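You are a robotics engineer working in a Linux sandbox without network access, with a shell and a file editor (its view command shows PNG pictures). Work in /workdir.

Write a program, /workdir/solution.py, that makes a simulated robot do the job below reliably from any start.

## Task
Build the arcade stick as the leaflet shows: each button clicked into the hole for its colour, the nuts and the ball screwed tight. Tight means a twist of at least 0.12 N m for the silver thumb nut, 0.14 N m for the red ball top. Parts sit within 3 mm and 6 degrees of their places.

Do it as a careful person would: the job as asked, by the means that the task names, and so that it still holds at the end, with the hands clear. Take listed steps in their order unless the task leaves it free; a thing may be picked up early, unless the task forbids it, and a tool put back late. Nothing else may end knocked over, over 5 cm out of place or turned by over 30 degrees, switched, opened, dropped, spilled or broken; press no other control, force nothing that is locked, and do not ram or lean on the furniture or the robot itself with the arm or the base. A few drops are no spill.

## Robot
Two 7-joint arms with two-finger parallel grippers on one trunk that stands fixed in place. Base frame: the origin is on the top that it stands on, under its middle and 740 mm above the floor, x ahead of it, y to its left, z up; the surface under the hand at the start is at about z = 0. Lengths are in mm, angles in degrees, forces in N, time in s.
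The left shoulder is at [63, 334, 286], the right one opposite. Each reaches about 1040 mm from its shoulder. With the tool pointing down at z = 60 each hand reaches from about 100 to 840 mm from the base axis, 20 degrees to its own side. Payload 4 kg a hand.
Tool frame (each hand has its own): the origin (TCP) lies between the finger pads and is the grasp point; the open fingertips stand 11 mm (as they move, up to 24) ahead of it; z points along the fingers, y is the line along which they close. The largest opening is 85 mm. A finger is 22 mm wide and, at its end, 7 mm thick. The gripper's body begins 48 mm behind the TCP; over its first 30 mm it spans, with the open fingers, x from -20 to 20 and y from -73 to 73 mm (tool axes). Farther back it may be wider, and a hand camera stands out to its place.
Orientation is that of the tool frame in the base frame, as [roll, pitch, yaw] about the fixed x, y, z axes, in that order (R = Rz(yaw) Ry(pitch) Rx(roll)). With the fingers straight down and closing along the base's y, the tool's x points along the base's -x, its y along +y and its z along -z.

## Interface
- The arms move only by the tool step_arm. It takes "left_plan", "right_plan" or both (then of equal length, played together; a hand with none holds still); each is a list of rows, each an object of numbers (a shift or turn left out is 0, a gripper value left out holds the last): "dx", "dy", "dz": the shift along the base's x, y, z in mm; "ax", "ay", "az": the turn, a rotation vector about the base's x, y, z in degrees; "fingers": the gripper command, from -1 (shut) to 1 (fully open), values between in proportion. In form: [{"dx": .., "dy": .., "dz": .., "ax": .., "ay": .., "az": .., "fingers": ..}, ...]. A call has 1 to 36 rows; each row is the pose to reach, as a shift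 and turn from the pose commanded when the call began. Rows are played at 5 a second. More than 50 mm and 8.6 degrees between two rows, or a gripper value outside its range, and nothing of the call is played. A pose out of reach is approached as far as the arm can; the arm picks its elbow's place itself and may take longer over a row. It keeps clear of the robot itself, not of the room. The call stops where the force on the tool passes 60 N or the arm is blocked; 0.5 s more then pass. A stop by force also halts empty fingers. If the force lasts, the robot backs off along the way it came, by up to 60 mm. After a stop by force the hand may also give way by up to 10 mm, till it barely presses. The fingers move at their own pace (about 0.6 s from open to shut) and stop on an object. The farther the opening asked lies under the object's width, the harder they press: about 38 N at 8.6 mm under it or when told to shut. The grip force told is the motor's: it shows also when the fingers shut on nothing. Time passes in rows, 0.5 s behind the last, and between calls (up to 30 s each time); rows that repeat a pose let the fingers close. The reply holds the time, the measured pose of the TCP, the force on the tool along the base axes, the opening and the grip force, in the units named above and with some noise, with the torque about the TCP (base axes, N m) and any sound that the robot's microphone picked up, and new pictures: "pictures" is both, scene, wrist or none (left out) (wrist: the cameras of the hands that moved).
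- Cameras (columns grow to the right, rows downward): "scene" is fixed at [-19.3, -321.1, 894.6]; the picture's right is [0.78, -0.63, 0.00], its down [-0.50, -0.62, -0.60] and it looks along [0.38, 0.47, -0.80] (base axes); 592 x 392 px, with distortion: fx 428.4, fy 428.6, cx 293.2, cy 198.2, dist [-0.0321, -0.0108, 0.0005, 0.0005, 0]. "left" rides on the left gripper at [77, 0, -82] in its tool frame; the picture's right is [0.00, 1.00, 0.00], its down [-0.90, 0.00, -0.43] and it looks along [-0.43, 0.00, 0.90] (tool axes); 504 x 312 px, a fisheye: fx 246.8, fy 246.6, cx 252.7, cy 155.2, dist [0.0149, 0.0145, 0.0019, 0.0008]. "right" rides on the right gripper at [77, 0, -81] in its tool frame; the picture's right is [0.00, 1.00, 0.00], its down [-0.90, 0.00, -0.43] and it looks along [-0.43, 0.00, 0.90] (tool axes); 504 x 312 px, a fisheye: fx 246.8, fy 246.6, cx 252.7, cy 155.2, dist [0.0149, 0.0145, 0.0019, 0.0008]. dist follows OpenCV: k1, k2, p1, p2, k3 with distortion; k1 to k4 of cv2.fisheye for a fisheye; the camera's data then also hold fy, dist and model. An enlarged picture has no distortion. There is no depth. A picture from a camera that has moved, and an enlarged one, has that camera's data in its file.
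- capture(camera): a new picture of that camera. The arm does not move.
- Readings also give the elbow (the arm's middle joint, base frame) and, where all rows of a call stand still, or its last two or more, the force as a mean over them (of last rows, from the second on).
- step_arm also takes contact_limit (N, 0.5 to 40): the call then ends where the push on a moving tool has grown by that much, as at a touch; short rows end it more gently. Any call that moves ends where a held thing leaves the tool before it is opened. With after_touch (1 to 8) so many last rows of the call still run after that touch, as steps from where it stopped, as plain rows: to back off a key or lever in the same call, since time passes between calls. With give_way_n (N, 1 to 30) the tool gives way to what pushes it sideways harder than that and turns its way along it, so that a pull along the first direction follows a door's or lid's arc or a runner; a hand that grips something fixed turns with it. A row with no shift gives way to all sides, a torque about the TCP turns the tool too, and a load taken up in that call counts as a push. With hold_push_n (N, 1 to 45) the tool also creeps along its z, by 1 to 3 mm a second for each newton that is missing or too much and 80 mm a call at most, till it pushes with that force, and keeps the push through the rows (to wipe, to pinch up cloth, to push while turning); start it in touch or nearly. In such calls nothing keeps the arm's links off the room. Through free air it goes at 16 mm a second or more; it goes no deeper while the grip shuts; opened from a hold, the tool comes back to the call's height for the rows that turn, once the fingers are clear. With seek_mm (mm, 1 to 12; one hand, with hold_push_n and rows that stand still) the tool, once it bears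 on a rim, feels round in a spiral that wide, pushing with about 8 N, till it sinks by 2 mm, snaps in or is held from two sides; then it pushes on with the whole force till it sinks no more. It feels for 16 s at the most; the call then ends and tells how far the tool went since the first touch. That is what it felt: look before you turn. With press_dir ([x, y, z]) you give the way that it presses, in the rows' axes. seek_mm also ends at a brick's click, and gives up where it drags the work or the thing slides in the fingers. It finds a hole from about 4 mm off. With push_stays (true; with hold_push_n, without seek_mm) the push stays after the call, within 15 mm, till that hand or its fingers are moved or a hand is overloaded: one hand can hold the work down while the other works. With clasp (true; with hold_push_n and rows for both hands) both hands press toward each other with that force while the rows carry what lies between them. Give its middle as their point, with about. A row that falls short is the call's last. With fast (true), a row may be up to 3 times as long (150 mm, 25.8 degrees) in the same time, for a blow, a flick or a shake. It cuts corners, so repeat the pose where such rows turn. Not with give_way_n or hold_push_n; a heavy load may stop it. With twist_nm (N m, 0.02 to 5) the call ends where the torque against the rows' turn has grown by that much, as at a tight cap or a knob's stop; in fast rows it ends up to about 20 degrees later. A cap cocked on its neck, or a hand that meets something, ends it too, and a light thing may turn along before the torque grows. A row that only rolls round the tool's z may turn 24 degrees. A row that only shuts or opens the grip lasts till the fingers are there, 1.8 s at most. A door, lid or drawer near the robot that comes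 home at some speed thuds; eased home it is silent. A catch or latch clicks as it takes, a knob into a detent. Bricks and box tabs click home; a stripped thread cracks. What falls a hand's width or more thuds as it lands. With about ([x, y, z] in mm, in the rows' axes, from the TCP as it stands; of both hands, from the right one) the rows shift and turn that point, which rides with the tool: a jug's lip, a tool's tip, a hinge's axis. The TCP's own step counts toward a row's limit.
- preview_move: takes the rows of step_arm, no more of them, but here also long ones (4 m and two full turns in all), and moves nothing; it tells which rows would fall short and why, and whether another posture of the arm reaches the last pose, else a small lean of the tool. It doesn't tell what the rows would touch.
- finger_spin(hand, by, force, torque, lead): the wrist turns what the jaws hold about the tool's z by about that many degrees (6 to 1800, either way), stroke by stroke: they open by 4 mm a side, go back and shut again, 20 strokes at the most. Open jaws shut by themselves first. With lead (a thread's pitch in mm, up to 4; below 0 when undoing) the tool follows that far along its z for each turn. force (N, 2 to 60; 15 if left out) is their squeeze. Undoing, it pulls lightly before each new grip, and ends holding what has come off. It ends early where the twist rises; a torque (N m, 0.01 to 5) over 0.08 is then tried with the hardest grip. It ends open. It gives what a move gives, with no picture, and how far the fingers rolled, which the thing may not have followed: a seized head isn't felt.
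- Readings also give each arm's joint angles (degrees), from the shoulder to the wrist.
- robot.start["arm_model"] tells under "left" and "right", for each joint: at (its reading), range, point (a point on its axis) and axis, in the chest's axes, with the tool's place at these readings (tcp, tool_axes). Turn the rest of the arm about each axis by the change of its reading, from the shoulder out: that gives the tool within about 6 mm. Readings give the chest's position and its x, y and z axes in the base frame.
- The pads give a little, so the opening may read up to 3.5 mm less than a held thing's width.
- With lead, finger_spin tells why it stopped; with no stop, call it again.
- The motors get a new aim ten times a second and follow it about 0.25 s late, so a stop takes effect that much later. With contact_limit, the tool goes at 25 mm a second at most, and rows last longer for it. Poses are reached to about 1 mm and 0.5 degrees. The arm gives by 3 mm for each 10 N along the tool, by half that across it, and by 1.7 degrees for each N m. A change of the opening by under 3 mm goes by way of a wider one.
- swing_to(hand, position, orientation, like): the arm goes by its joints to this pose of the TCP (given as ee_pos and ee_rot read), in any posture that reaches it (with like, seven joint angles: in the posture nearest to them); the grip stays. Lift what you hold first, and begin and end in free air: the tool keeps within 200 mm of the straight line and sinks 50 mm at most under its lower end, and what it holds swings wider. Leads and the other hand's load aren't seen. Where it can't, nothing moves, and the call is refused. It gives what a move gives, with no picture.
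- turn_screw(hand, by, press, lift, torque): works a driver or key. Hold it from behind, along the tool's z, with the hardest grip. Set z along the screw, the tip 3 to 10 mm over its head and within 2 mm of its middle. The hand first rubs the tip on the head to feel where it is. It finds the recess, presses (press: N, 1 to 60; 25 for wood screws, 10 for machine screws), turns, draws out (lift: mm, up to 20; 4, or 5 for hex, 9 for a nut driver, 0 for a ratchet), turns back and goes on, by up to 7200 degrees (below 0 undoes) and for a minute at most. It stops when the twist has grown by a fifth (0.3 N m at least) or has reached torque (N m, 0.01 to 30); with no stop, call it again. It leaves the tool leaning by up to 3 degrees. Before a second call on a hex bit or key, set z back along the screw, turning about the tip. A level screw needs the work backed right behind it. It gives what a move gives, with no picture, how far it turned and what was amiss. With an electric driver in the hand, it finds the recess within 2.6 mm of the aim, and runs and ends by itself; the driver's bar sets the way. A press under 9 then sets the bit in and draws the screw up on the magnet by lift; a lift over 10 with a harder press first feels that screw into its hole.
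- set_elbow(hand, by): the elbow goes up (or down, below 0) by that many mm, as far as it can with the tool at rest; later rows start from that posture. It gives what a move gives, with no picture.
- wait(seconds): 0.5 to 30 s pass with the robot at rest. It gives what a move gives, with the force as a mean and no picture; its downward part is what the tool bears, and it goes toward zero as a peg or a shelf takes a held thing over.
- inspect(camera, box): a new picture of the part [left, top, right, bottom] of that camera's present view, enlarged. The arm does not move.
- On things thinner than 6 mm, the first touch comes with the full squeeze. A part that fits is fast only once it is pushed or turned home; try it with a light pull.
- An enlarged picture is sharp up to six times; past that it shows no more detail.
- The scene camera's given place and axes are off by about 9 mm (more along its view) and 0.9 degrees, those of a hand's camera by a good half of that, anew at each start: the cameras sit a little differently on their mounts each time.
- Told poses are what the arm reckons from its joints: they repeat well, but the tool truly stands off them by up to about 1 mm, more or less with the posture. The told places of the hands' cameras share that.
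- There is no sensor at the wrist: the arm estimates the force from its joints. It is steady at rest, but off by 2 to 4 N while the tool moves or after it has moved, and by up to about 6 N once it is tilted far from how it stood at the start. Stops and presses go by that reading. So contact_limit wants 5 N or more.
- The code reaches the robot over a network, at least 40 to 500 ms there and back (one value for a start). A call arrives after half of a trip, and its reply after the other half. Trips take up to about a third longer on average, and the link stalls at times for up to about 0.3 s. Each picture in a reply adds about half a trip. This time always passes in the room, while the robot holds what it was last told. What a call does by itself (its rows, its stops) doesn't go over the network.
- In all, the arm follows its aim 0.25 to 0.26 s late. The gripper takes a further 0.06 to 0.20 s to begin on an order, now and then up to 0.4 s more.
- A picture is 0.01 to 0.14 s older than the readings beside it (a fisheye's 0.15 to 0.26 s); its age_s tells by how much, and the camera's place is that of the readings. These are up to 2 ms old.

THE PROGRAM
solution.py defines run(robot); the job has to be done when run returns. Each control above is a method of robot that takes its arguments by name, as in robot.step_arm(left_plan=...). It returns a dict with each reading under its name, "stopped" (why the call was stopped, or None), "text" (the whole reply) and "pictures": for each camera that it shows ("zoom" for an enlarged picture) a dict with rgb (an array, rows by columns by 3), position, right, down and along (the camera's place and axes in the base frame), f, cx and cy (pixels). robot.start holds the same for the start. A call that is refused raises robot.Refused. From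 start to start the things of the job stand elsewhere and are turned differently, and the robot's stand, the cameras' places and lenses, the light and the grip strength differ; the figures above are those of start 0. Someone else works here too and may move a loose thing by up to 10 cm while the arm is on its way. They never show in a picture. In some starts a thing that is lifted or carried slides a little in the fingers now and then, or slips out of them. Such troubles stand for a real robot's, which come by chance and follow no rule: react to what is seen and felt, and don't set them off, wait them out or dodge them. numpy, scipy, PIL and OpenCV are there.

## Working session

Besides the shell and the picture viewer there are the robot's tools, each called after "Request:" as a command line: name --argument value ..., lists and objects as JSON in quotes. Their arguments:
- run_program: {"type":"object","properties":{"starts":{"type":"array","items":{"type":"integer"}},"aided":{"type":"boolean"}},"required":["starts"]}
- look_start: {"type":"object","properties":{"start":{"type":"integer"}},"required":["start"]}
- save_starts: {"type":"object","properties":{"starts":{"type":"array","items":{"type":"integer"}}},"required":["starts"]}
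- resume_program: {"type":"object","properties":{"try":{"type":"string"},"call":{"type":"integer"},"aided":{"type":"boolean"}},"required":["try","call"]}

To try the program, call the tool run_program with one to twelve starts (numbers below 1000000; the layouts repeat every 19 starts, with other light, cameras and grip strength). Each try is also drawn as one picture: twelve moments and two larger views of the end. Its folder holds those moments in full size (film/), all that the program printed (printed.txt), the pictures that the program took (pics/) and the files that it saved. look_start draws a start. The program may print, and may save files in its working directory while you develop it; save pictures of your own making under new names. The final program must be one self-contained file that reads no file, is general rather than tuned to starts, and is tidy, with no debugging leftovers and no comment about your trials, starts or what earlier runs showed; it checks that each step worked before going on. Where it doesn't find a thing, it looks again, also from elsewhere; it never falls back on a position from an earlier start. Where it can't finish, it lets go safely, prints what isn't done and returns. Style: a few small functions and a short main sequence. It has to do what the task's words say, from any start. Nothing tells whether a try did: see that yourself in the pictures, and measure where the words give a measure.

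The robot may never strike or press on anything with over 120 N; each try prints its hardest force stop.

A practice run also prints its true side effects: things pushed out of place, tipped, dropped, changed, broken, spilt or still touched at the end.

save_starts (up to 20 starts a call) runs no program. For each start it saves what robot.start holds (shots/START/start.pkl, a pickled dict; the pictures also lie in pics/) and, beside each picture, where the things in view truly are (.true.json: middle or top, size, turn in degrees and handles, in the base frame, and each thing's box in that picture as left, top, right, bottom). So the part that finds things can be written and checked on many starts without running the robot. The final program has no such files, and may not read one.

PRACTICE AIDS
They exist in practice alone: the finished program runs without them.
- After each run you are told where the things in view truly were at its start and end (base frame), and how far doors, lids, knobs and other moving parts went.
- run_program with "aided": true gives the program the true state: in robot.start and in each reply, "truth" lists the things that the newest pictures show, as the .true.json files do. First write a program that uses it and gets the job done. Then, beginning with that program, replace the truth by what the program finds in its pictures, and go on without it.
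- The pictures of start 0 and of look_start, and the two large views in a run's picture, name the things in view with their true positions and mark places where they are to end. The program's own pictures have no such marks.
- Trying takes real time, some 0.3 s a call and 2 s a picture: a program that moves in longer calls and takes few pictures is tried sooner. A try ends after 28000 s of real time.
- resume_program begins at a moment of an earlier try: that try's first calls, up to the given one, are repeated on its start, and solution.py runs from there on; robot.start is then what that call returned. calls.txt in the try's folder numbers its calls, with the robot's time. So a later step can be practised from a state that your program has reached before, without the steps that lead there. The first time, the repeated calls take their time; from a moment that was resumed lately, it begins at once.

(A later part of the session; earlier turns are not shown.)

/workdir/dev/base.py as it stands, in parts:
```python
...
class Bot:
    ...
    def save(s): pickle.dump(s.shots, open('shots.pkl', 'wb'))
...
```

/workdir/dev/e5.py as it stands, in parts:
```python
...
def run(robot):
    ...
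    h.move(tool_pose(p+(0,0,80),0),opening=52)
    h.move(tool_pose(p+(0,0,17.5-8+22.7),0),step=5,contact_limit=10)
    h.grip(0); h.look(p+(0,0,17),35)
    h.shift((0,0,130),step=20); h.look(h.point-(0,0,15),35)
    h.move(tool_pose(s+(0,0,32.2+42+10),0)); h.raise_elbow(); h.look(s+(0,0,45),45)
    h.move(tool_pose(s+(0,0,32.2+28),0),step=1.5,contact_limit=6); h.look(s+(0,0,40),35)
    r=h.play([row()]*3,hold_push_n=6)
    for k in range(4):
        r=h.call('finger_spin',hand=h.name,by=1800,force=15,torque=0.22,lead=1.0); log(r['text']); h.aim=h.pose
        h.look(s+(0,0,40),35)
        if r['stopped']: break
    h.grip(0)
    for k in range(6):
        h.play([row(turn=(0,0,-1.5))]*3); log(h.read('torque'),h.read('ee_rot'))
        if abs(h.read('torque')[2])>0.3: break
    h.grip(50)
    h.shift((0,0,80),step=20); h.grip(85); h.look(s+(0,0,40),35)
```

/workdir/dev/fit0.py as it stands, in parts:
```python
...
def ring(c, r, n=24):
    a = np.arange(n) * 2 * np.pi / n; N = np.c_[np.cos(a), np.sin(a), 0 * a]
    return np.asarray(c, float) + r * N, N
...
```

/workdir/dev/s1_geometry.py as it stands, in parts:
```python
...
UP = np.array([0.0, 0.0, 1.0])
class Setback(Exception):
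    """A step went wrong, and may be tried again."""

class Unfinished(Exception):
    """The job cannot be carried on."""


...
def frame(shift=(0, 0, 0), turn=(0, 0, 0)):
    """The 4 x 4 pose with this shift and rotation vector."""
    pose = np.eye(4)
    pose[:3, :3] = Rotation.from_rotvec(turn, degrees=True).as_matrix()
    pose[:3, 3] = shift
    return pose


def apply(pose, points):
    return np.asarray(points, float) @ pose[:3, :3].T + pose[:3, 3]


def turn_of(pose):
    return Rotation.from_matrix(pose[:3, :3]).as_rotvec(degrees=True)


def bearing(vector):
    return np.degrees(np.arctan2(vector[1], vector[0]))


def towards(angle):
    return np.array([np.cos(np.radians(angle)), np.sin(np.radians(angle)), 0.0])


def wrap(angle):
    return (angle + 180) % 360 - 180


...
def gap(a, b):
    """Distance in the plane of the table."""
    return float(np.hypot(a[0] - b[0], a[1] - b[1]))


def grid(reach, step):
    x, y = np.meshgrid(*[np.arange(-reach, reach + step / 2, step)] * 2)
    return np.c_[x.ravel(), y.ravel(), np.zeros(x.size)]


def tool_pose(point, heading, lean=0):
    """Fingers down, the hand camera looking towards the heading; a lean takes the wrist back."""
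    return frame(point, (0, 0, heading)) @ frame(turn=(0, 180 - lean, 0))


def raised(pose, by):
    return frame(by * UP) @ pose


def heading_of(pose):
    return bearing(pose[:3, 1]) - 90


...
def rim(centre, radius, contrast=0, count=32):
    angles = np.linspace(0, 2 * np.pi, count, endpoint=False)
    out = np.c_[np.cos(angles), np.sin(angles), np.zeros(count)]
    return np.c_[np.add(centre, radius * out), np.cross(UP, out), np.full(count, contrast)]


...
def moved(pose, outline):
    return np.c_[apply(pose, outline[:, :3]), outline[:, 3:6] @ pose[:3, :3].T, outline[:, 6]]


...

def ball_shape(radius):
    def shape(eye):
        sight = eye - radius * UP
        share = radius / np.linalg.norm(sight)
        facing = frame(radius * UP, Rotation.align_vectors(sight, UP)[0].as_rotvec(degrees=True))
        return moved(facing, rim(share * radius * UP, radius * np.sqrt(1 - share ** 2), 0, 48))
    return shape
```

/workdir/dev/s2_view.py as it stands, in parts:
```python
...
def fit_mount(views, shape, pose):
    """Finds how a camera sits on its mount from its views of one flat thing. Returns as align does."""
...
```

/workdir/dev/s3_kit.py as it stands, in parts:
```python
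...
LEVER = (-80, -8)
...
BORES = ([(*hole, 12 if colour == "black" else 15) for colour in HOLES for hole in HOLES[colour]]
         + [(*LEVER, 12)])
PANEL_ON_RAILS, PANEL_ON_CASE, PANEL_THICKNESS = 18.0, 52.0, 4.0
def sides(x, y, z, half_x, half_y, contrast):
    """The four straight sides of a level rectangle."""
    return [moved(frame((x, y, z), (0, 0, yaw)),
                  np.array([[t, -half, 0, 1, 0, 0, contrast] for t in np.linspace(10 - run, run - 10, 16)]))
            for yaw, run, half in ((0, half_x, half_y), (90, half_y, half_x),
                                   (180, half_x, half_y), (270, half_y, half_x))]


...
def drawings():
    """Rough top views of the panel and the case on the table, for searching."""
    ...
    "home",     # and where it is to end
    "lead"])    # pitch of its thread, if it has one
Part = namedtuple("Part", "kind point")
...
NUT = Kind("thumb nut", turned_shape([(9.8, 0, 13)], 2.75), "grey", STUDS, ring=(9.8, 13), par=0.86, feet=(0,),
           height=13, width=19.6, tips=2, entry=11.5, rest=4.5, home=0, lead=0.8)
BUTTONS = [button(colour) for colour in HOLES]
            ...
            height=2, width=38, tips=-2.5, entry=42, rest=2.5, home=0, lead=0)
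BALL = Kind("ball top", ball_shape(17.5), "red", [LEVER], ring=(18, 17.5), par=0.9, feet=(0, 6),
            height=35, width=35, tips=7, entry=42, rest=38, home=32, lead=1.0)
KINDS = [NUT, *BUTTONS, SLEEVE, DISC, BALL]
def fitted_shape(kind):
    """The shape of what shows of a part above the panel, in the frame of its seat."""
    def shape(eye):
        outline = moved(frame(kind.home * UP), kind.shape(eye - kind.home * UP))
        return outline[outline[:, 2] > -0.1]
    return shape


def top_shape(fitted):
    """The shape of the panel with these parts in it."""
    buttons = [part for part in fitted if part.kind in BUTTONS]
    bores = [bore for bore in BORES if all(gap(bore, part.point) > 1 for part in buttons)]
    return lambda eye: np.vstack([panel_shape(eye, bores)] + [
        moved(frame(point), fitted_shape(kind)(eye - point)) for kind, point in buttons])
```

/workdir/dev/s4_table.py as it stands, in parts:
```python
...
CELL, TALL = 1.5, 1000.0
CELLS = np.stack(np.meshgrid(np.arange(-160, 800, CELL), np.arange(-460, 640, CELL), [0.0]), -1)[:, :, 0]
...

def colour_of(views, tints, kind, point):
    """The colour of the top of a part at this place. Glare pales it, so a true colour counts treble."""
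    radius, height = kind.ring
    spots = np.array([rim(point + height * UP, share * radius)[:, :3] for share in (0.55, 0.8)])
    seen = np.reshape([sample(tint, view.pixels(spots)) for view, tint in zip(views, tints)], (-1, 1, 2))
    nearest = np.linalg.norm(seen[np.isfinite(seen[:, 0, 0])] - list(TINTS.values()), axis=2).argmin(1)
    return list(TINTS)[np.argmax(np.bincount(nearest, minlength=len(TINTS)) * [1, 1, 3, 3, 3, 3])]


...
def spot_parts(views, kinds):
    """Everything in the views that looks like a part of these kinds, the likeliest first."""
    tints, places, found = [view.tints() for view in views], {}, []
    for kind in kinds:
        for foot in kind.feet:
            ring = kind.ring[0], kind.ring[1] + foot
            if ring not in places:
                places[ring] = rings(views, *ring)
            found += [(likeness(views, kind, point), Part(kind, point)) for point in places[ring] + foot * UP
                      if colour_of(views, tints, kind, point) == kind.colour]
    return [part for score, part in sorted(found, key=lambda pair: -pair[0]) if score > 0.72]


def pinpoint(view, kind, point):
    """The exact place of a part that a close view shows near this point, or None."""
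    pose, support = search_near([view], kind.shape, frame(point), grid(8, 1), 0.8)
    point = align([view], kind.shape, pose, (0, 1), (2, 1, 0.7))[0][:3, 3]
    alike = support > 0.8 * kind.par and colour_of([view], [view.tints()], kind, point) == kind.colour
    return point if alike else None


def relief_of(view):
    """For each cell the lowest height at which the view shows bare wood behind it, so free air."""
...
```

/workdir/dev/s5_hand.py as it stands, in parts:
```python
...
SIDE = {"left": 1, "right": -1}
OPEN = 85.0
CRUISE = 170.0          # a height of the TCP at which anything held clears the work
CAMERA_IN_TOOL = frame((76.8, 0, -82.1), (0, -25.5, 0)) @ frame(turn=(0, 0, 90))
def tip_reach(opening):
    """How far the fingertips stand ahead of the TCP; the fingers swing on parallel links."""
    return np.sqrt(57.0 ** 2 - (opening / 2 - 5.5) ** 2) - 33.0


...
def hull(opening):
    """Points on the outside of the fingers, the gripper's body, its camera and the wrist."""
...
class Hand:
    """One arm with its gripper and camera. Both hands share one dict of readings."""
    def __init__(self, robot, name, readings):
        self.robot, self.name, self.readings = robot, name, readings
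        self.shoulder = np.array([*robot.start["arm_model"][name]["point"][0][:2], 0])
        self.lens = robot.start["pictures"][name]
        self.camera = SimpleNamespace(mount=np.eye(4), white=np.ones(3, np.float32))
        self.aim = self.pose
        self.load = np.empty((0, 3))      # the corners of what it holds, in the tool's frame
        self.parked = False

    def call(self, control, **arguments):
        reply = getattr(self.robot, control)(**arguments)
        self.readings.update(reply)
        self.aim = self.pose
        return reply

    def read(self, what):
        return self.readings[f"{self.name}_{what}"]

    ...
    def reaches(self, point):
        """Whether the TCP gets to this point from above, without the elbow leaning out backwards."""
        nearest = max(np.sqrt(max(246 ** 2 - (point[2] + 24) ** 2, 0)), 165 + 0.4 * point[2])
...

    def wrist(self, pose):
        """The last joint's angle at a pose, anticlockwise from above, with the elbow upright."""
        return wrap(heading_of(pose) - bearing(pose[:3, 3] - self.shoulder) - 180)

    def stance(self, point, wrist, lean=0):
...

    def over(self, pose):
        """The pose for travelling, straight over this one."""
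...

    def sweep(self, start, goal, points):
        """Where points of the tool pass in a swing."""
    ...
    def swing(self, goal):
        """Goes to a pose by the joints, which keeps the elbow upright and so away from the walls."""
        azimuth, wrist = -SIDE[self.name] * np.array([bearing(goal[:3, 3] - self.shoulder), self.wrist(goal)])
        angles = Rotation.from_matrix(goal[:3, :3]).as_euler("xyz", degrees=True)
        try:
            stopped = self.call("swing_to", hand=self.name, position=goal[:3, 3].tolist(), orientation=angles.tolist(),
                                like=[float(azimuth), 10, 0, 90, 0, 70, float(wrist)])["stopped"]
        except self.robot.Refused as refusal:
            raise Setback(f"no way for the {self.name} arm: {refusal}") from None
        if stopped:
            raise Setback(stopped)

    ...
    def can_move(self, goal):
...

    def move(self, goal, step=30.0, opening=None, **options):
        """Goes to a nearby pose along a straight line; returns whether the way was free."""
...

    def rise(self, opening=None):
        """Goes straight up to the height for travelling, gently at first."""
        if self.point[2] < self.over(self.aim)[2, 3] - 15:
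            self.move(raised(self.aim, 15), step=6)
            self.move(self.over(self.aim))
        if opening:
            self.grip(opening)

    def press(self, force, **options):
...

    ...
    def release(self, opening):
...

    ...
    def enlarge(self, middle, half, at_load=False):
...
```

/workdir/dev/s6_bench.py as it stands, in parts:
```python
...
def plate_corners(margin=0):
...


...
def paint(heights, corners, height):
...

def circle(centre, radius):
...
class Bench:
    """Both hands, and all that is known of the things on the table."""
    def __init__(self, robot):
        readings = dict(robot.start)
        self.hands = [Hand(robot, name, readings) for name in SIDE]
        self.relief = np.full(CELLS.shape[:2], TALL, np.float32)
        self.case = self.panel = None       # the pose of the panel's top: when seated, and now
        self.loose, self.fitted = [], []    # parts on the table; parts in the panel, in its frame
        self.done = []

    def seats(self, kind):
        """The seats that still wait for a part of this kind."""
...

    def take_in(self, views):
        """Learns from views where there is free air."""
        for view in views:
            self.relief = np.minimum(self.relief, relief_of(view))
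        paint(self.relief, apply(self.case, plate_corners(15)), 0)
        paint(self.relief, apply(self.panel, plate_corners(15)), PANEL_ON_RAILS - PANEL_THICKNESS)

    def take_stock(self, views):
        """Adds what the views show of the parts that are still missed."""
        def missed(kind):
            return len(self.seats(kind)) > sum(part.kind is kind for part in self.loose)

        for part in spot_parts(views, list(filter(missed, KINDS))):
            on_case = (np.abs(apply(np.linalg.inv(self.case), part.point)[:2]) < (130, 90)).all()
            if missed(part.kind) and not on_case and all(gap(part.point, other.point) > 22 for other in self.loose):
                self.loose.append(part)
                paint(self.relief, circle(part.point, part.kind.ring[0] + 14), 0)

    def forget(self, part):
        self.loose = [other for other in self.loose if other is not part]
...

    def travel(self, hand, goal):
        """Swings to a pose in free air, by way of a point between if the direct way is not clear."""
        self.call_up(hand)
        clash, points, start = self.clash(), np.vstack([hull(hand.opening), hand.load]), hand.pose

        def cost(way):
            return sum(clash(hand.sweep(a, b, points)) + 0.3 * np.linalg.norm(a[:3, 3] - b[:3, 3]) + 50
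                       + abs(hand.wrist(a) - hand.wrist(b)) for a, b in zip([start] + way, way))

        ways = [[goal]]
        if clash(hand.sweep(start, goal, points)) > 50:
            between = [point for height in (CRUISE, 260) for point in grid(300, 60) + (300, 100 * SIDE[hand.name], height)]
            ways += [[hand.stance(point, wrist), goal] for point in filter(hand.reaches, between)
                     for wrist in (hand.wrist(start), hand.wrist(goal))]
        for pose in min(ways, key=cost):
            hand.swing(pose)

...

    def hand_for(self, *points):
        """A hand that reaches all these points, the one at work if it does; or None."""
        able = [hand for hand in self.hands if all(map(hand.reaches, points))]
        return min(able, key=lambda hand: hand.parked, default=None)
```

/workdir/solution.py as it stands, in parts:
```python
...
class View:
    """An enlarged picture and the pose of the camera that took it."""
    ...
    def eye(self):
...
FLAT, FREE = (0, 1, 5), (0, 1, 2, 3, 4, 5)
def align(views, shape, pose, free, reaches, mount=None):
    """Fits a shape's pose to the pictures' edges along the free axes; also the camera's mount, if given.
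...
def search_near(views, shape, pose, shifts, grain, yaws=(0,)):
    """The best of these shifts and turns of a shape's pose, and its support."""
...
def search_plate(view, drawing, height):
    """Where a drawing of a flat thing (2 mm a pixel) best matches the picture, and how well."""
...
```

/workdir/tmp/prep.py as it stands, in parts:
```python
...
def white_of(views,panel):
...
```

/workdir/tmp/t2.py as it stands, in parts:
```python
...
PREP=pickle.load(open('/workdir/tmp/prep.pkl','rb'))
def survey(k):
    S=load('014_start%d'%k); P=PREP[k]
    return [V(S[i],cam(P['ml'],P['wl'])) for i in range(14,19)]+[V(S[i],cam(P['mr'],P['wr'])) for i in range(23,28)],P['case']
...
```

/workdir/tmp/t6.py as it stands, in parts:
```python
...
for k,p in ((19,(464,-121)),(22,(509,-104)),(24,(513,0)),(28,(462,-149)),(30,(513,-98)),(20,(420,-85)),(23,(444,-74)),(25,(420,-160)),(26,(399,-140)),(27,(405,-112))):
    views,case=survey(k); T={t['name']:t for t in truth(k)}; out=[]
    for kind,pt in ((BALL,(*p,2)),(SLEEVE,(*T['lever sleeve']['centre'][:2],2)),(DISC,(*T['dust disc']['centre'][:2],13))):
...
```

View /workdir/tmp/a.png

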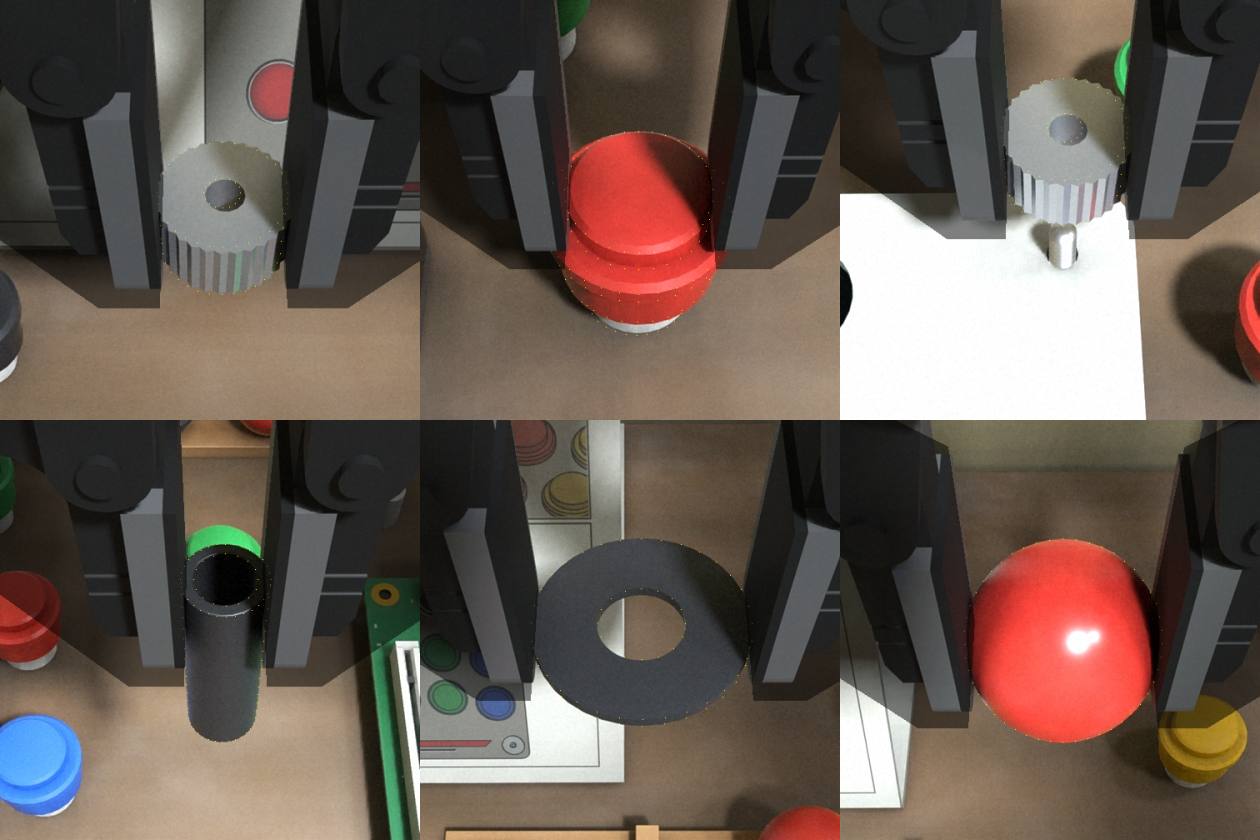

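```bash
cd /workdir; python3 - <<'E'
s=open('dev/s1_geometry.py').read()
s=s.replace('''def ball_shape(radius):
    def shape(eye):
        sight = eye - radius * UP''','''def ball_shape(radius, height):
    def shape(eye):
        sight = eye - height * UP''').replace("facing = frame(radius * UP,","facing = frame(height * UP,")
open('dev/s1_geometry.py','w').write(s)
s=open('dev/s3_kit.py').read()
s=s.replace('ball_shape(17.5), "red", [LEVER], ring=(18, 17.5)','ball_shape(17.5, 15.5), "red", [LEVER], ring=(18, 15.5)').replace("height=35, width=35, tips=7,","height=33, width=35, tips=5.5,")
s=s.replace('''    "lead"])    # pitch of its thread, if it has one''','''    "thread"])  # its pitch and the torque to tighten it with (N m), or None''')
s=s.replace("lead=0)","thread=None)").replace("lead=0.8)","thread=(0.8, 0.22))").replace("lead=1.0)","thread=(1.0, 0.26))")
open('dev/s3_kit.py','w').write(s)
s=open('dev/s4_table.py').read()
s=s.replace("if score > 0.72]","if score > 0.78]")
s=s.replace('''def colour_of(''','''def white_of(views):
    """The colour of the brightest things in the views that are not overexposed."""
    colours = np.vstack([view.image.reshape(-1, 3)[::7] for view in views])
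    colours = colours[colours.max(1) < 0.98]
    return np.median(colours[colours.min(1) > np.percentile(colours.min(1), 90)], 0)


def colour_of(''')
open('dev/s4_table.py','w').write(s)

s=open('dev/s6_bench.py').read()
s=s.replace("other.point) > 22","other.point) > 26")
a=s.index('    def take_in('); b=s.index('    def take_stock(')
s=s[:a]+'''    def take_relief(self, views, panel):
        """Learns where there is free air from views that show the panel at this pose."""
        self.relief = np.min([relief_of(view) for view in views], 0)
        paint(self.relief, apply(self.case, plate_corners(15)), 0)
        paint(self.relief, apply(panel, plate_corners(15)), PANEL_ON_RAILS - PANEL_THICKNESS)

'''+s[b:]
s=s.replace('''        self.relief = np.full(CELLS.shape[:2], TALL, np.float32)
        self.case''','''        self.relief = None                  # for each cell, a height above which the air is free
        self.case''')
s=s.replace('''                self.loose.append(part)
                paint(self.relief, circle(part.point, part.kind.ring[0] + 14), 0)
''','''                self.loose.append(part)
        for kind, point in self.loose:
            paint(self.relief, circle(point, kind.ring[0] + 14), 0)
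''')
a=s.index('    def travel('); b=s.index('    def hand_for(')
s=s[:a]+'''    def route(self, hand, goal):
        """The poses to swing through to a goal: a point between is added if the direct way is not clear."""
        if self.relief is None:
            return [goal]
        clash, points, start = self.clash(), np.vstack([hull(hand.opening), hand.load]), hand.pose

        def cost(way):
            return sum(clash(hand.sweep(a, b, points)) + 0.3 * np.linalg.norm(a[:3, 3] - b[:3, 3]) + 50
                       + abs(hand.wrist(a) - hand.wrist(b)) for a, b in zip([start] + way, way))

        ways = [[goal]]
        if clash(hand.sweep(start, goal, points)) > 50:
            between = np.vstack([grid(240, 60) + (360, 100 * SIDE[hand.name], height) for height in (CRUISE, 260)])
            ways += [[hand.stance(point, wrist), goal] for point in filter(hand.reaches, between)
                     for wrist in (hand.wrist(start), hand.wrist(goal))]
        return min(ways, key=cost)

    def travel(self, hand, goal):
        self.call_up(hand)
        for pose in self.route(hand, goal):
            hand.swing(pose)

    def stand_ready(self, hand):
        """Takes a hand high over its own half of the table."""
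        ready = hand.stance(np.array([360.0, 200 * SIDE[hand.name], 380]), np.clip(hand.wrist(hand.pose), -165, 165))
        if np.linalg.norm(ready[:3, 3] - hand.point) > 20:
            for pose in [ready] if hand.parked else self.route(hand, ready):
                hand.swing(pose)
        hand.parked = False

    def call_up(self, hand):
        """Gives the table over to this hand: the other arm goes up out of the way."""
        for other in self.hands:
            if other is not hand and not other.parked:
                self.stand_ready(other)
                azimuth = -8 * SIDE[other.name]
                perch = frame(other.shoulder + 420 * towards(azimuth) + 720 * UP, azimuth * UP)
                other.swing(perch @ frame(turn=(0, -45, 0)) @ tool_pose((0, 0, 0), other.wrist(other.pose) + 180))
                other.parked = True
        if hand.parked:
            self.stand_ready(hand)

    def view_from(self, hand, station, wrist, target, radius):
        """A view of a target from the free pose nearest to a station."""
        clash, points = self.clash(), np.vstack([hull(hand.opening), hand.load])
        poses = [hand.stance(point, wrist) for point in grid(250, 25) + station if hand.reaches(point)]
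        if not poses:
            raise Setback(f"the {hand.name} hand cannot get a view")
        self.travel(hand, min(poses, key=lambda pose: clash(apply(pose, points)) + gap(pose[:3, 3], station)))
        return hand.look(target, radius)

    def views_round(self, hand, target, stations, radius):
        """Views of a target from over it; each station is a height and a turn of the wrist."""
        order = -1 if hand.wrist(hand.pose) > (stations[0][1] + stations[-1][1]) / 2 else 1
        return [self.view_from(hand, target + height * UP, wrist, target, radius) for height, wrist in stations[::order]]

'''+s[b:]
open('dev/s6_bench.py','w').write(s)
s=open('dev/s5_hand.py').read()
s=s.replace('''        return wrap(heading_of(pose) - bearing(pose[:3, 3] - self.shoulder) - 180)
''','''        azimuth = bearing(pose[:3, 3] - self.shoulder)
        upright = Rotation.align_vectors(-UP, pose[:3, 2])[0]
        return wrap(bearing(upright.apply(pose[:3, 1])) - azimuth + 90)
''')
open('dev/s5_hand.py','w').write(s)
E
cat > dev/s7_panel.py <<'E'

# ---------------------------------------------------------------- the case and the panel

SURVEY = {"right": [(480, -20, -90), (270, -20, -90), (250, -130, 180), (330, -170, 90), (520, -170, 90)],
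          "left": [(250, 130, 180), (270, 60, 90), (480, 60, 90), (470, 300, 90), (260, 300, 90)]}


def survey(bench, attempt):
    """Looks over the whole table with each hand in turn, from other places at each attempt."""
    views = []
    for hand in sorted(bench.hands[::-1], key=lambda hand: hand.parked):
        bench.call_up(hand)
        bench.stand_ready(hand)
        for x, y, heading in SURVEY[hand.name]:
            hand.swing(tool_pose((x + 25 * (attempt % 3), y, 370), heading + 10 * (attempt % 2)))
            views.append(hand.enlarge((0, -25), 130))
        hand.camera.white = white_of(views[-len(SURVEY[hand.name]):])
    return views


def find_plates(bench, views):
    """Finds roughly where the panel and the case lie."""
    found = [max((search_plate(view, drawing, height) for view in views), key=lambda match: match[1])
             for drawing, height in zip(drawings(), (PANEL_ON_RAILS, 20))]
    if min(score for _, score in found) < 0.68:
        raise Setback("the panel or the case is not to be seen")
    bench.panel, bench.case = found[0][0], raised(found[1][0], PANEL_ON_CASE - 20)


def calibrate(bench, hand):
    """Finds how the hand's camera sits on its mount, and exactly where the panel is."""
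    views = bench.views_round(hand, bench.panel[:3, 3], [(200, -105), (140, -35), (200, 35), (150, 105)], 130)
    panel, quality = fit_mount(views, panel_shape, bench.panel)
    if quality < 0.8:
        hand.camera.mount = np.eye(4)
        raise Setback("the panel does not look as it should")
    bench.panel = panel


def measure_case(bench, hand):
    """Finds exactly where the case is. The rough search may have had it half a turn round its board."""
    views = bench.views_round(hand, apply(bench.case, (20, 0, 0)), [(200, -70), (180, 30)], 160)
    guesses = bench.case, bench.case @ frame((80, -10, 0), 180 * UP)
    case = max((search_near(views, case_outline, guess, grid(24, 3), 3, range(-9, 10, 2)) for guess in guesses),
               key=lambda match: match[1])[0]
    case, outline_quality = align(views, case_outline, case, FLAT, (4, 3, 2, 1))
    case, stud_quality = align(views, case_shape, case, FLAT, (1.5, 1, 1))
    if min(outline_quality, stud_quality) < 0.45:
        raise Setback("the case does not look as it should")
    bench.case = case


def panel_grasp(bench, hand):
    """The best grasp through two holes, in the panel's frame, and the width that it closes to."""
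    clash, options = bench.clash(), []
    for a, b in permutations([np.array([x, y, 0.0]) for x, y, radius in BORES if radius == 15], 2):
        width = gap(a, b) - 21.5
        if 35 < width < 68:
            grasp = tool_pose((a + b) / 2 + (tip_reach(width) - 9) * UP, bearing(b - a) + 90)
            ends = bench.panel @ grasp, bench.case @ grasp
            if all(hand.reaches(end[:3, 3]) and abs(hand.wrist(end)) < 168 for end in ends):
                cost = (gap(grasp[:3, 3], (0, 0)) + 0.3 * gap((grasp @ CAMERA_IN_TOOL)[:3, 3], (20, 0))
                        + 0.1 * abs(hand.wrist(ends[0]) - hand.wrist(ends[1]))
                        + sum(clash(apply(raised(end, 12), hull(width + 14))) for end in ends))
                options.append((cost, grasp, width))
    if not options:
        raise Unfinished("the panel is out of reach")
    return min(options, key=lambda option: option[0])[1:]


def panel_in_sight(hand, guess, free):
    """The pose of the panel right under the hand."""
    pose, quality = align([hand.look(hand.point - 25 * hand.pose[:3, 0] * -1 - 20 * UP, 85, at_load=True)],
                          panel_shape, guess, free, (4, 3, 2, 1, 1))
    if quality < 0.6:
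        raise Setback("the panel is not where it was")
    return pose


def pick_panel(bench, hand):
    """Lifts the panel. Returns its pose in the tool's frame and the opening that lets go of it."""
    grasp, width = panel_grasp(bench, hand)
    bench.travel(hand, hand.over(bench.panel @ grasp))
    hand.descend(raised(bench.panel @ grasp, 45), opening=width + 14.5)
    bench.panel = panel_in_sight(hand, bench.panel, FLAT)
    hand.descend(raised(bench.panel @ grasp, 12))
    hand.descend(bench.panel @ grasp, step=4)
    hand.grip(0)
    if abs(hand.opening - width) > 4:
        hand.release(width + 14.5)
        raise Setback("the fingers missed the panel's holes")
    held = np.linalg.inv(hand.pose) @ bench.panel
    hand.load = apply(held, np.vstack(sides(0, 0, -PANEL_THICKNESS, 130, 90, 0))[:, :3])
    hand.rise()
    return held, width + 14.5


def lies_on(panel, case):
    off = np.linalg.inv(case) @ panel
    return np.linalg.norm(off[:3, 3]) < 2.5 and np.linalg.norm(turn_of(off)) < 1.3


def seat_panel(bench, hand, held):
    """Lowers the held panel over the lever and the studs; returns whether it came to lie flat."""
    bench.travel(hand, hand.over(bench.case @ np.linalg.inv(held)))
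    for aside in ((0, 0), (0.7, 0), (-0.7, 0), (0, 0.7), (0, -0.7)):
        for height in (24, 17):
            held = np.linalg.inv(hand.pose) @ panel_in_sight(hand, hand.pose @ held, FREE)
            goal = frame((*aside, 0)) @ bench.case @ np.linalg.inv(held)
            if hand.point[2] > goal[2, 3] + 60:
                hand.move(raised(goal, 55), step=20)
            hand.descend(raised(goal, height))
        hand.move(raised(goal, -3), step=2, contact_limit=10)
        panel = panel_in_sight(hand, hand.pose @ held, FREE)
        if lies_on(panel, bench.case):
            return True
        held = np.linalg.inv(hand.pose) @ panel
        hand.move(raised(hand.aim, 22), step=5)
    return False


def mount_panel(bench, attempt):
    """Steps 1 and 2 of the leaflet. Takes stock of the loose parts on the way."""
    views = survey(bench, attempt)
    find_plates(bench, views)
    bench.take_relief(views, bench.panel)
    hand = min(bench.hands, key=lambda hand: gap(hand.shoulder, bench.panel[:3, 3]))
    calibrate(bench, hand)
    measure_case(bench, hand)
    held, opening = pick_panel(bench, hand)
    rails = bench.panel
    if not seat_panel(bench, hand, held):
        hand.rise()
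        bench.travel(hand, hand.over(rails @ np.linalg.inv(held)))
        hand.move(raised(rails @ np.linalg.inv(held), -3), step=5, contact_limit=10)
        hand.release(opening)
        raise Setback("the panel does not go onto the studs")
    hand.release(opening)
    hand.rise(OPEN)
    bench.panel = bench.case
    check_panel(bench, hand)
    calibrate(bench, next(other for other in bench.hands if other is not hand))
    bench.take_relief(views, rails)
    bench.take_stock(views)


def check_panel(bench, hand):
    """Measures the seated panel anew from where the hand is, and searches for it if it has been moved."""
    shape, view = top_shape(bench.fitted), hand.look(apply(bench.case, (10, 0, 0)), 130)
    pose, quality = align([view], shape, bench.case, FLAT, (3, 2, 1, 1))
    if quality < 0.6:
        views = bench.views_round(hand, bench.case[:3, 3], [(250, -50), (250, 50)], 230)
        pose = search_near(views, shape, bench.case, grid(111, 3), 3, range(-30, 31, 3))[0]
        pose, quality = align(views, shape, pose, FLAT, (4, 3, 2, 1, 1))
        if quality > 0.6:
            bench.case = bench.panel = pose
        raise Setback("the case is not where it was")
    bench.case = bench.panel = pose

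E
cat > dev/s8_parts.py <<'E'

# ---------------------------------------------------------------- the loose parts

WRISTS = range(-165, 166, 15)
Grip = namedtuple("Grip", "kind foot lean")     # the foot's place in the tool's frame, and the tool's lean


def usual_grip(kind, lean=0):
    tips = tool_pose((kind.tips + lean / 8) * UP, 0, lean)
    return Grip(kind, apply(np.linalg.inv(tips), (0, 0, 0)) + tip_reach(kind.width) * UP, lean)


def holding(grip, foot, heading):
    """The tool's pose when the part's foot is at this point."""
    return tool_pose(foot, heading, grip.lean) @ frame(-grip.foot)


def approach(bench, hand, grips, foot, clearance, attempt, facing=None):
    """Travels to over a place with the freest turn of the wrist. Returns the grip and the heading."""
    clash, options = bench.clash(), []
    for grip in grips:
        points = hull(grip.kind.width + clearance)
        for wrist in WRISTS:
            heading = heading_of(hand.stance(foot, wrist))
            pose = holding(grip, foot, heading)
            cost = clash(apply(pose, points)) + 4 * grip.lean + 0.1 * abs(wrist - hand.wrist(hand.pose))
            if facing is not None:
                cost += 0.2 * gap((pose @ CAMERA_IN_TOOL)[:3, 3], facing)
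            if hand.reaches(pose[:3, 3]) and abs(hand.wrist(pose)) < 170:
                options.append((cost, grip, heading))
    distinct = []
    for _, grip, heading in sorted(options, key=lambda option: option[0]):
        if all(grip.lean != other.lean or abs(wrap(heading - taken)) > 25 for other, taken in distinct):
            distinct.append((grip, heading))
    for grip, heading in distinct[attempt % 3:][:8]:
        try:
            bench.travel(hand, hand.over(holding(grip, foot, heading)))
        except NoWay:
            continue
        if hand.can_move(holding(grip, foot, heading)):
            return grip, heading
    raise Setback(f"the {hand.name} hand finds no way down")


def look_around(bench, hand, point):
    """Searches the surroundings of a place for the parts that are missed."""
    wrist = np.clip(hand.wrist(hand.pose), -165, 165)
    bench.take_stock([bench.view_from(hand, point * (1, 1, 0) + 80 * towards(angle) + 290 * UP, wrist, point, 170)
                      for angle in (180, 60, -60)])


def pick(bench, hand, part, attempt):
    """Lifts a part off the table, and returns how it is held."""
    kind = part.kind
    bench.forget(part)
    bench.last_seen = part.point
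    grip, heading = approach(bench, hand, [usual_grip(kind, lean) for lean in (0, 12)], part.point, 14, attempt)
    over_top = kind.height - kind.tips
    hand.descend(raised(holding(grip, part.point, heading), max(over_top + 20, 48 - kind.tips)), opening=kind.width + 14)
    point = pinpoint(hand.look(part.point + kind.height / 2 * UP, 36), kind, part.point)
    if point is None:
        raise Setback(f"the {kind.name} is not where it was")
    hand.descend(raised(holding(grip, point, heading), over_top + 6))
    hand.descend(holding(grip, point, heading), step=4)
    grip = grip._replace(foot=apply(np.linalg.inv(hand.pose), point) * (1, 0, 1))
    hand.grip(0)
    if abs(hand.opening - kind.width + 0.5) > 3:
        hand.release(kind.width + 14)
        raise Setback(f"the fingers did not close on a {kind.name}")
    hand.load = apply(np.linalg.inv(hand.pose), np.vstack([circle(point + z * UP, kind.ring[0])[::4] for z in (0, kind.height)]))
    hand.grasp = grip
    hand.rise()
    return grip


def check_load(hand, grip):
    """Looks at the part in the fingers, and returns the grip as it truly is."""
    kind = grip.kind
    if hand.opening < kind.width - 5:
        hand.release(OPEN)
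        raise Setback(f"the {kind.name} slipped out of the fingers")
    pose = frame(apply(hand.pose, grip.foot), heading_of(hand.pose) * UP)
    view = hand.look(pose[:3, 3] + kind.height / 2 * UP, 32, at_load=True)
    pose, quality = align([view], kind.shape, pose, (0, 1), (3, 2, 1, 0.6))
    return grip._replace(foot=apply(np.linalg.inv(hand.pose), pose[:3, 3]))


def lower(hand, goal, kind):
    """Lowers the held part into its seat, feeling for the way if it meets a rim. Returns whether it is in."""
    hand.descend(raised(goal, kind.entry - kind.rest + 5))
    hand.move(raised(goal, -2), step=2.5, contact_limit=7)
    for _ in range(2):
        if hand.point[2] > goal[2, 3] + 2.5:
            hand.press(10, seek_mm=4)
    if kind in BUTTONS and hand.point[2] < goal[2, 3] + 6:
        hand.press(18)
    return hand.point[2] < goal[2, 3] + 2.5


def is_fitted(bench, hand, kind, seat, height):
    """Whether a look from where the hand is shows the part in its seat, its foot at this height."""
    pose = bench.case @ frame(seat + (height - kind.home) * UP)
    view = hand.look(apply(pose, max(kind.home, 0) * UP), 40)
    return search_near([view], fitted_shape(kind), pose, grid(1.5, 0.5), 0.8)[1] > 0.7 * kind.par


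def insert(bench, hand, grip, seat, attempt):
    """Puts the held part into a seat."""
    kind = grip.kind
    for retry in range(3):
        foot = apply(bench.case, seat + kind.rest * UP)
        _, heading = approach(bench, hand, [grip], foot, 7, attempt + retry, bench.case[:3, 3])
        bench.last_seen = foot
        grip = hand.grasp = check_load(hand, grip)
        check_panel(bench, hand)
        if lower(hand, holding(grip, apply(bench.case, seat + kind.rest * UP), heading), kind):
            break
        hand.rise()
    else:
        raise Setback(f"the {kind.name} does not go in")
    hand.release(kind.width + 7)
    hand.rise(OPEN)
    if not is_fitted(bench, hand, kind, seat, kind.rest if kind.thread else kind.home):
        raise Setback(f"the {kind.name} is not in its place")
    bench.fitted.append(Part(kind, seat))


def put_down(bench, hand, takers):
    """Stands the held part on a free spot that these hands reach."""
    grip, clash = hand.grasp, bench.clash()
    room = np.vstack([circle((0, 0, z), radius) for radius, z in ((1, 3), (20, 3), (40, 3), (65, 40), (100, 100))])
    spots = [spot for spot in grid(300, 15) + (300, 80, 0) if all(taker.reaches(spot + 40 * UP) for taker in takers)]
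    spot = min(spots, key=lambda spot: clash(spot + room) + 0.2 * gap(spot, hand.point))
    _, heading = approach(bench, hand, [grip], spot, 14, 0)
    hand.descend(raised(holding(grip, spot, heading), 15))
    hand.move(raised(holding(grip, spot, heading), -3), step=2, contact_limit=6)
    hand.release(grip.kind.width + 14)
    hand.rise(OPEN)
    bench.loose.append(Part(grip.kind, spot))
    bench.last_seen = None


def fit_one(bench, kind, attempt):
    """Takes a part of this kind to a seat, beginning with the seats and parts that only one hand reaches."""
    def able(point):
        return [hand for hand in bench.hands if hand.reaches(point + (kind.tips + 23) * UP)]

    if bench.last_seen is not None:
        point, bench.last_seen = bench.last_seen, None
        look_around(bench, next(hand for hand in bench.hands if not hand.parked), point)
    if not any(part.kind is kind for part in bench.loose):
        views = survey(bench, attempt + 1)
        bench.take_stock(views)
    parts = [part for part in bench.loose if part.kind is kind and able(part.point)]
    if not parts:
        raise Setback(f"no {kind.name} is to be seen within reach")
    seat = min(bench.seats(kind), key=lambda seat: len(able(apply(bench.case, seat + kind.rest * UP))))
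    takers = able(apply(bench.case, seat + kind.rest * UP))
    if not takers:
        raise Unfinished(f"the seat of a {kind.name} is out of reach")
    hand, part = min(((hand, part) for part in parts for hand in able(part.point)),
                     key=lambda pair: (pair[0] not in takers, pair[0].parked, len(able(pair[1].point))))
    grip = pick(bench, hand, part, attempt)
    if hand not in takers:
        put_down(bench, hand, bench.hands)
        hand, part = takers[0], bench.loose[-1]
        grip = pick(bench, hand, part, 0)
    insert(bench, hand, grip, seat, 0)
    bench.last_seen = None


def tighten(bench, part, attempt):
    """Screws a part down until it is tight. The farther arm does it, as its elbow swings inwards."""
    kind, seat = part
    grip, (lead, torque) = usual_grip(kind), kind.thread
    foot = apply(bench.case, seat + kind.rest * UP)
    hand = max(bench.hands, key=lambda hand: (hand.reaches(foot + 25 * UP), gap(hand.shoulder, foot)))
    _, heading = approach(bench, hand, [grip], foot, 12, attempt, bench.case[:3, 3])
    check_panel(bench, hand)
    goal = holding(grip, apply(bench.case, seat + kind.rest * UP), heading)
    hand.descend(raised(goal, kind.height), opening=kind.width + 12)
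    hand.descend(goal, step=4)
    for _ in range(4):
        stopped = hand.call("finger_spin", hand=hand.name, by=1800, force=15, torque=torque, lead=lead)["stopped"]
        if stopped:
            break
    hand.rise(OPEN)
    if "rose to the torque" not in (stopped or ""):
        raise Setback(f"the {kind.name} did not come tight")
    if not is_fitted(bench, hand, kind, seat, kind.home):
        raise Setback(f"the {kind.name} is not screwed right down")

E
cat > dev/s9_main.py <<'E'

# ---------------------------------------------------------------- the job

def free_hands(bench):
    """Lifts the hand at work clear, and stands what it still holds on the table."""
    for hand in bench.hands:
        if not hand.parked:
            if len(hand.load) and hand.opening < 5:
                hand.release(OPEN)
            hand.rise()
            if len(hand.load) and hand.grasp:
                put_down(bench, hand, [hand])
            hand.release(OPEN)


def persist(bench, step, *arguments, attempts=5):
    """Carries out a step, starting it afresh after each setback."""
    for attempt in range(attempts):
        try:
            if attempt:
                free_hands(bench)
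            return step(bench, *arguments, attempt)
        except Setback as setback:
            print(f"Trying again: {setback}")
            reason = str(setback)
    raise Unfinished(reason)


def build(bench):
    for hand in sorted(bench.hands, key=lambda hand: abs(hand.point[1])):
        bench.stand_ready(hand)
    persist(bench, mount_panel, attempts=4)
    bench.done.append("panel")
    for kind in KINDS:
        for _ in kind.seats:
            persist(bench, fit_one, kind)
        for part in bench.fitted:
            if part.kind is kind and kind.thread:
                persist(bench, tighten, part, attempts=3)
        bench.done.append(kind.name)


def run(robot):
    bench = Bench(robot)
    try:
        build(bench)
        print("The arcade stick is built.")
    except (Unfinished, Setback) as trouble:
        left = [name for name in ["panel"] + [kind.name for kind in KINDS] if name not in bench.done]
        print(f"Stopped: {trouble}. Not done: {', '.join(left)}.")
    try:
        free_hands(bench)
        for hand in bench.hands:
            if not hand.parked:
                bench.stand_ready(hand)
    except Setback as trouble:
        print(f"The hands could not be taken clear: {trouble}.")
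E
python3 - <<'E'
s=open('/workdir/dev/s1_geometry.py').read()
s=s.replace('''class Unfinished(''','''class NoWay(Setback):
    """The arm has no way to a pose."""


class Unfinished(''')
open('/workdir/dev/s1_geometry.py','w').write(s)
s=open('/workdir/dev/s5_hand.py').read()
s=s.replace('raise Setback(f"no way for','raise NoWay(f"no way for')
s=s.replace('''    def rise(self''','''    def descend(self, goal, step=5.0, opening=None):
        """Goes down where nothing should be in the way, ready to stop at a touch."""
        if not self.move(goal, step, opening, contact_limit=10):
            raise Setback(f"the {self.name} hand met something on its way down")

    def rise(self''')
s=s.replace("        self.parked = False\n\n    def call","        self.grasp = None                 # how it holds a loose part\n        self.parked = False\n\n    def call")
s=s.replace('''        self.load = np.empty((0, 3))

    def look''','''        self.load, self.grasp = np.empty((0, 3)), None

    def look''')
open('/workdir/dev/s5_hand.py','w').write(s)
s=open('/workdir/dev/s6_bench.py').read()
s=s.replace("        self.done = []\n","        self.last_seen = None               # where to search for a part that has gone astray\n        self.done = []\n")
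a=s.index('    def hand_for(')
s=s[:a].rstrip()+'\n\n'
open('/workdir/dev/s6_bench.py','w').write(s)
s=open('/workdir/dev/s7_panel.py').read()
s=s.replace('''    pose, quality = align([hand.look(hand.point - 25 * hand.pose[:3, 0] * -1 - 20 * UP, 85, at_load=True)],
                          panel_shape, guess, free, (4, 3, 2, 1, 1))
''','''    view = hand.look([*apply(hand.pose, (25, 0, 0))[:2], guess[2, 3]], 85, at_load=True)
    pose, quality = align([view], panel_shape, guess, free, (4, 3, 2, 1, 1))
''')
open('/workdir/dev/s7_panel.py','w').write(s)
E
cat > dev/debug.py <<'E'


# ---- development only
import pickle as _pk, time as _tm, traceback as _tb, sys as _sys
np.set_printoptions(suppress=True, linewidth=200, precision=2)
_SHOTS = []
_LOG = open('log.txt', 'w')
def log(*a): print(*a, file=_LOG, flush=True)
def xy(p): return np.round(np.r_[p[:3, 3], turn_of(p)], 2)
_SKIP = ('call', 'play', '<listcomp>', '<genexpr>', '<lambda>', 'enlarge', 'run', '_run', '<module>', '_run_code', '_run_module_as_main', 'f', 'w', 'look', 'move', 'persist', 'build')
def _chain(n=3):
    fr = _sys._getframe(1); chain = []
    while fr and len(chain) < n:
        if fr.f_code.co_name not in _SKIP and fr.f_code.co_name[0] != '_' and fr.f_code.co_filename == _chain.__code__.co_filename: chain.append(fr.f_code.co_name)
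        fr = fr.f_back
    return '<'.join(chain)
class _Spy:
    def __init__(s, robot): s.r = robot; s.start = robot.start; s.Refused = robot.Refused; s.n = 0; s.hands = {}; s.truth = None; s.lasth = 'left'
    def __getattr__(s, name):
        def f(**kw):
            try: r = getattr(s.r, name)(**kw)
            except s.Refused as e: s.n += 1; log('#%d REFUSED' % s.n, _chain(), kw, e); raise
            s.n += 1; tag = _chain()
            if r.get('truth'): s.truth = r['truth']
            if name == 'inspect':
                p = dict(r['pictures']['zoom']); p['tag'] = tag; p['hand'] = kw['camera']; p['call'] = s.n
                h = s.hands[kw['camera']]
                p['mount'] = h.camera.mount.copy(); p['white'] = h.camera.white; p['tool'] = h.pose; p['opening'] = h.opening; p['truth'] = r.get('truth')
                p['jpg'] = cv2.imencode('.png', p.pop('rgb'))[1]
                _SHOTS.append(p); log('#%d shot %d' % (s.n, len(_SHOTS) - 1), tag)
            elif name == 'preview_move':
                if 'every row is in reach' not in r['text']: log('#%d PREVIEW' % s.n, r['text'][:400].replace('\n', ' | '))
            elif 'time' in r:
                h = kw.get('hand') or ('left' if 'left_plan' in kw else 'right' if 'right_plan' in kw else s.lasth); s.lasth = h
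                std = ('time', 'stopped', 'text', 'pictures', 'truth', 'chest position', 'chest axes')
                extra = {k: v for k, v in r.items() if k not in std and not k.startswith(('left_', 'right_', 'stopped in')) and 'joints allow' not in k}
                j = r[h + '_joint angles']
                log('#%d' % s.n, tag, h[0], 't', r['time'], r[h + '_ee_pos'], r[h + '_ee_rot'], 'F', r[h + '_force'], 'w', r[h + '_gripper_width'], r[h + '_grip_force'], 'e', np.round(r[h + '_elbow']).astype(int).tolist(), 'j3', round(j[2]), 'j7', round(j[6]), ('STOP ' + r['stopped'][:130]) if r['stopped'] else '', extra or '')
            return r
        return f
_hand_init = Hand.__init__
def _hi(self, robot, name, readings):
    _hand_init(self, robot, name, readings); robot.hands[name] = self
Hand.__init__ = _hi
_view_init = View.__init__
def _vi(self, picture, camera, blanks):
    _view_init(self, picture, camera, blanks); _SHOTS[-1]['blanks'] = blanks
View.__init__ = _vi
def _wrap(name, show):
    g = globals()[name]
    def w(*a, **k):
        r = g(*a, **k); t = show(r, *a, **k)
        if t: log('   ', name, _chain(2), t)
        return r
    globals()[name] = w
_wrap('align', lambda r, views, shape, pose, free, *a, **k: 'fit_mount' not in _chain(1) and '%s q%.2f d%s' % (xy(r[0]), r[1], xy(np.linalg.inv(pose) @ r[0])[list(free)]))
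_wrap('search_near', lambda r, *a, **k: 'fit_mount' not in _chain(1) and '%s s%.2f' % (xy(r[0])[[0, 1, 2, 5]], r[1]))
_wrap('search_plate', lambda r, *a, **k: r[1] > 0.6 and '%s s%.2f' % (xy(r[0])[[0, 1, 2, 5]], r[1]))
_wrap('fit_mount', lambda r, views, *a: '%s q%.2f mount %s' % (xy(r[0]), r[1], xy(views[0].camera.mount)))
_wrap('lies_on', lambda r, p, c: '%s %s' % (r, xy(np.linalg.inv(c) @ p)))
_wrap('lower', lambda r, hand, goal, kind: '%s %s off %s' % (kind.name, r, hand.point - goal[:3, 3]))
_wrap('colour_of', lambda r, views, t, kind, p: len(views) == 1 and r != kind.colour and 'COLOUR %s' % r)
_ts = Bench.take_stock
def _take_stock(self, views):
    _ts(self, views); log('    STOCK', len(self.loose), ' '.join('%s(%d,%d,%d)' % (p.kind.name[:3], *p.point) for p in self.loose)); np.save('relief.npy', self.relief.astype(np.int16))
Bench.take_stock = _take_stock
_sb = Setback.__init__
def _si(self, *a): _sb(self, *a); log('!! SETBACK', _chain(), *a)
Setback.__init__ = _si
_pick = pick
def pick(bench, hand, part, attempt):
    log('== PICK', part.kind.name, part.point, hand.name, attempt); return _pick(bench, hand, part, attempt)
_build = build
def build(bench):
    global _BENCH
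    _BENCH = bench; _build(bench)
_run = run
def run(robot):
    t0 = _tm.time()
    try: _run(_Spy(robot))
    except Exception:
        log(_tb.format_exc()); print(_tb.format_exc()[-600:])
    _pk.dump(_SHOTS, open('shots.pkl', 'wb')); log('real', _tm.time() - t0, 'cpu', _tm.process_time())
E
cat > dev/mk.sh <<'E'
#!/bin/bash
cd /workdir; cat dev/s[0-9]_*.py dev/debug.py "$@" > solution.py; python3 -m py_compile solution.py
E
cat > dev/nospin.py <<'E'
def tighten(bench, part, attempt): pass
E
dev/mk.sh dev/nospin.py; python3 -m pyflakes solution.py 2>/dev/null | head; wc solution.py
cat > tmp/t7.py <<'E'
exec(open('/workdir/tmp/t2.py').read().split("if __name__")[0])
P,C=drawings()
for k in (19,24,26):
    views,case=survey_(k)
    print(k,[round(search_plate(v,C,20)[1],2) for v in views],[round(search_plate(v,P,18)[1],2) for v in views])
E
sed -i 's/def survey(k)/def survey_(k)/; s/=survey(k)/=survey_(k)/' tmp/t2.py tmp/t4.py tmp/t6.py; python3 tmp/t7.py
```

```text
 1299  7572 61645 solution.py
19 [0.48, 0.42, 0.35, 0.54, 0.4, 0.42, 0.46, 0.46, 0.44, 0.45] [0.43, 0.45, 0.52, 0.5, 0.51, 0.36, 0.41, 0.37, 0.53, 0.29]
24 [0.49, 0.55, 0.33, 0.6, 0.5, 0.39, 0.49, 0.58, 0.52, 0.5] [0.57, 0.54, 0.45, 0.48, 0.48, 0.27, 0.28, 0.28, 0.42, 0.38]
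26 [0.48, 0.54, 0.36, 0.5, 0.52, 0.4, 0.44, 0.44, 0.4, 0.46] [0.32, 0.33, 0.55, 0.51, 0.37, 0.38, 0.53, 0.49, 0.49, 0.33]
```

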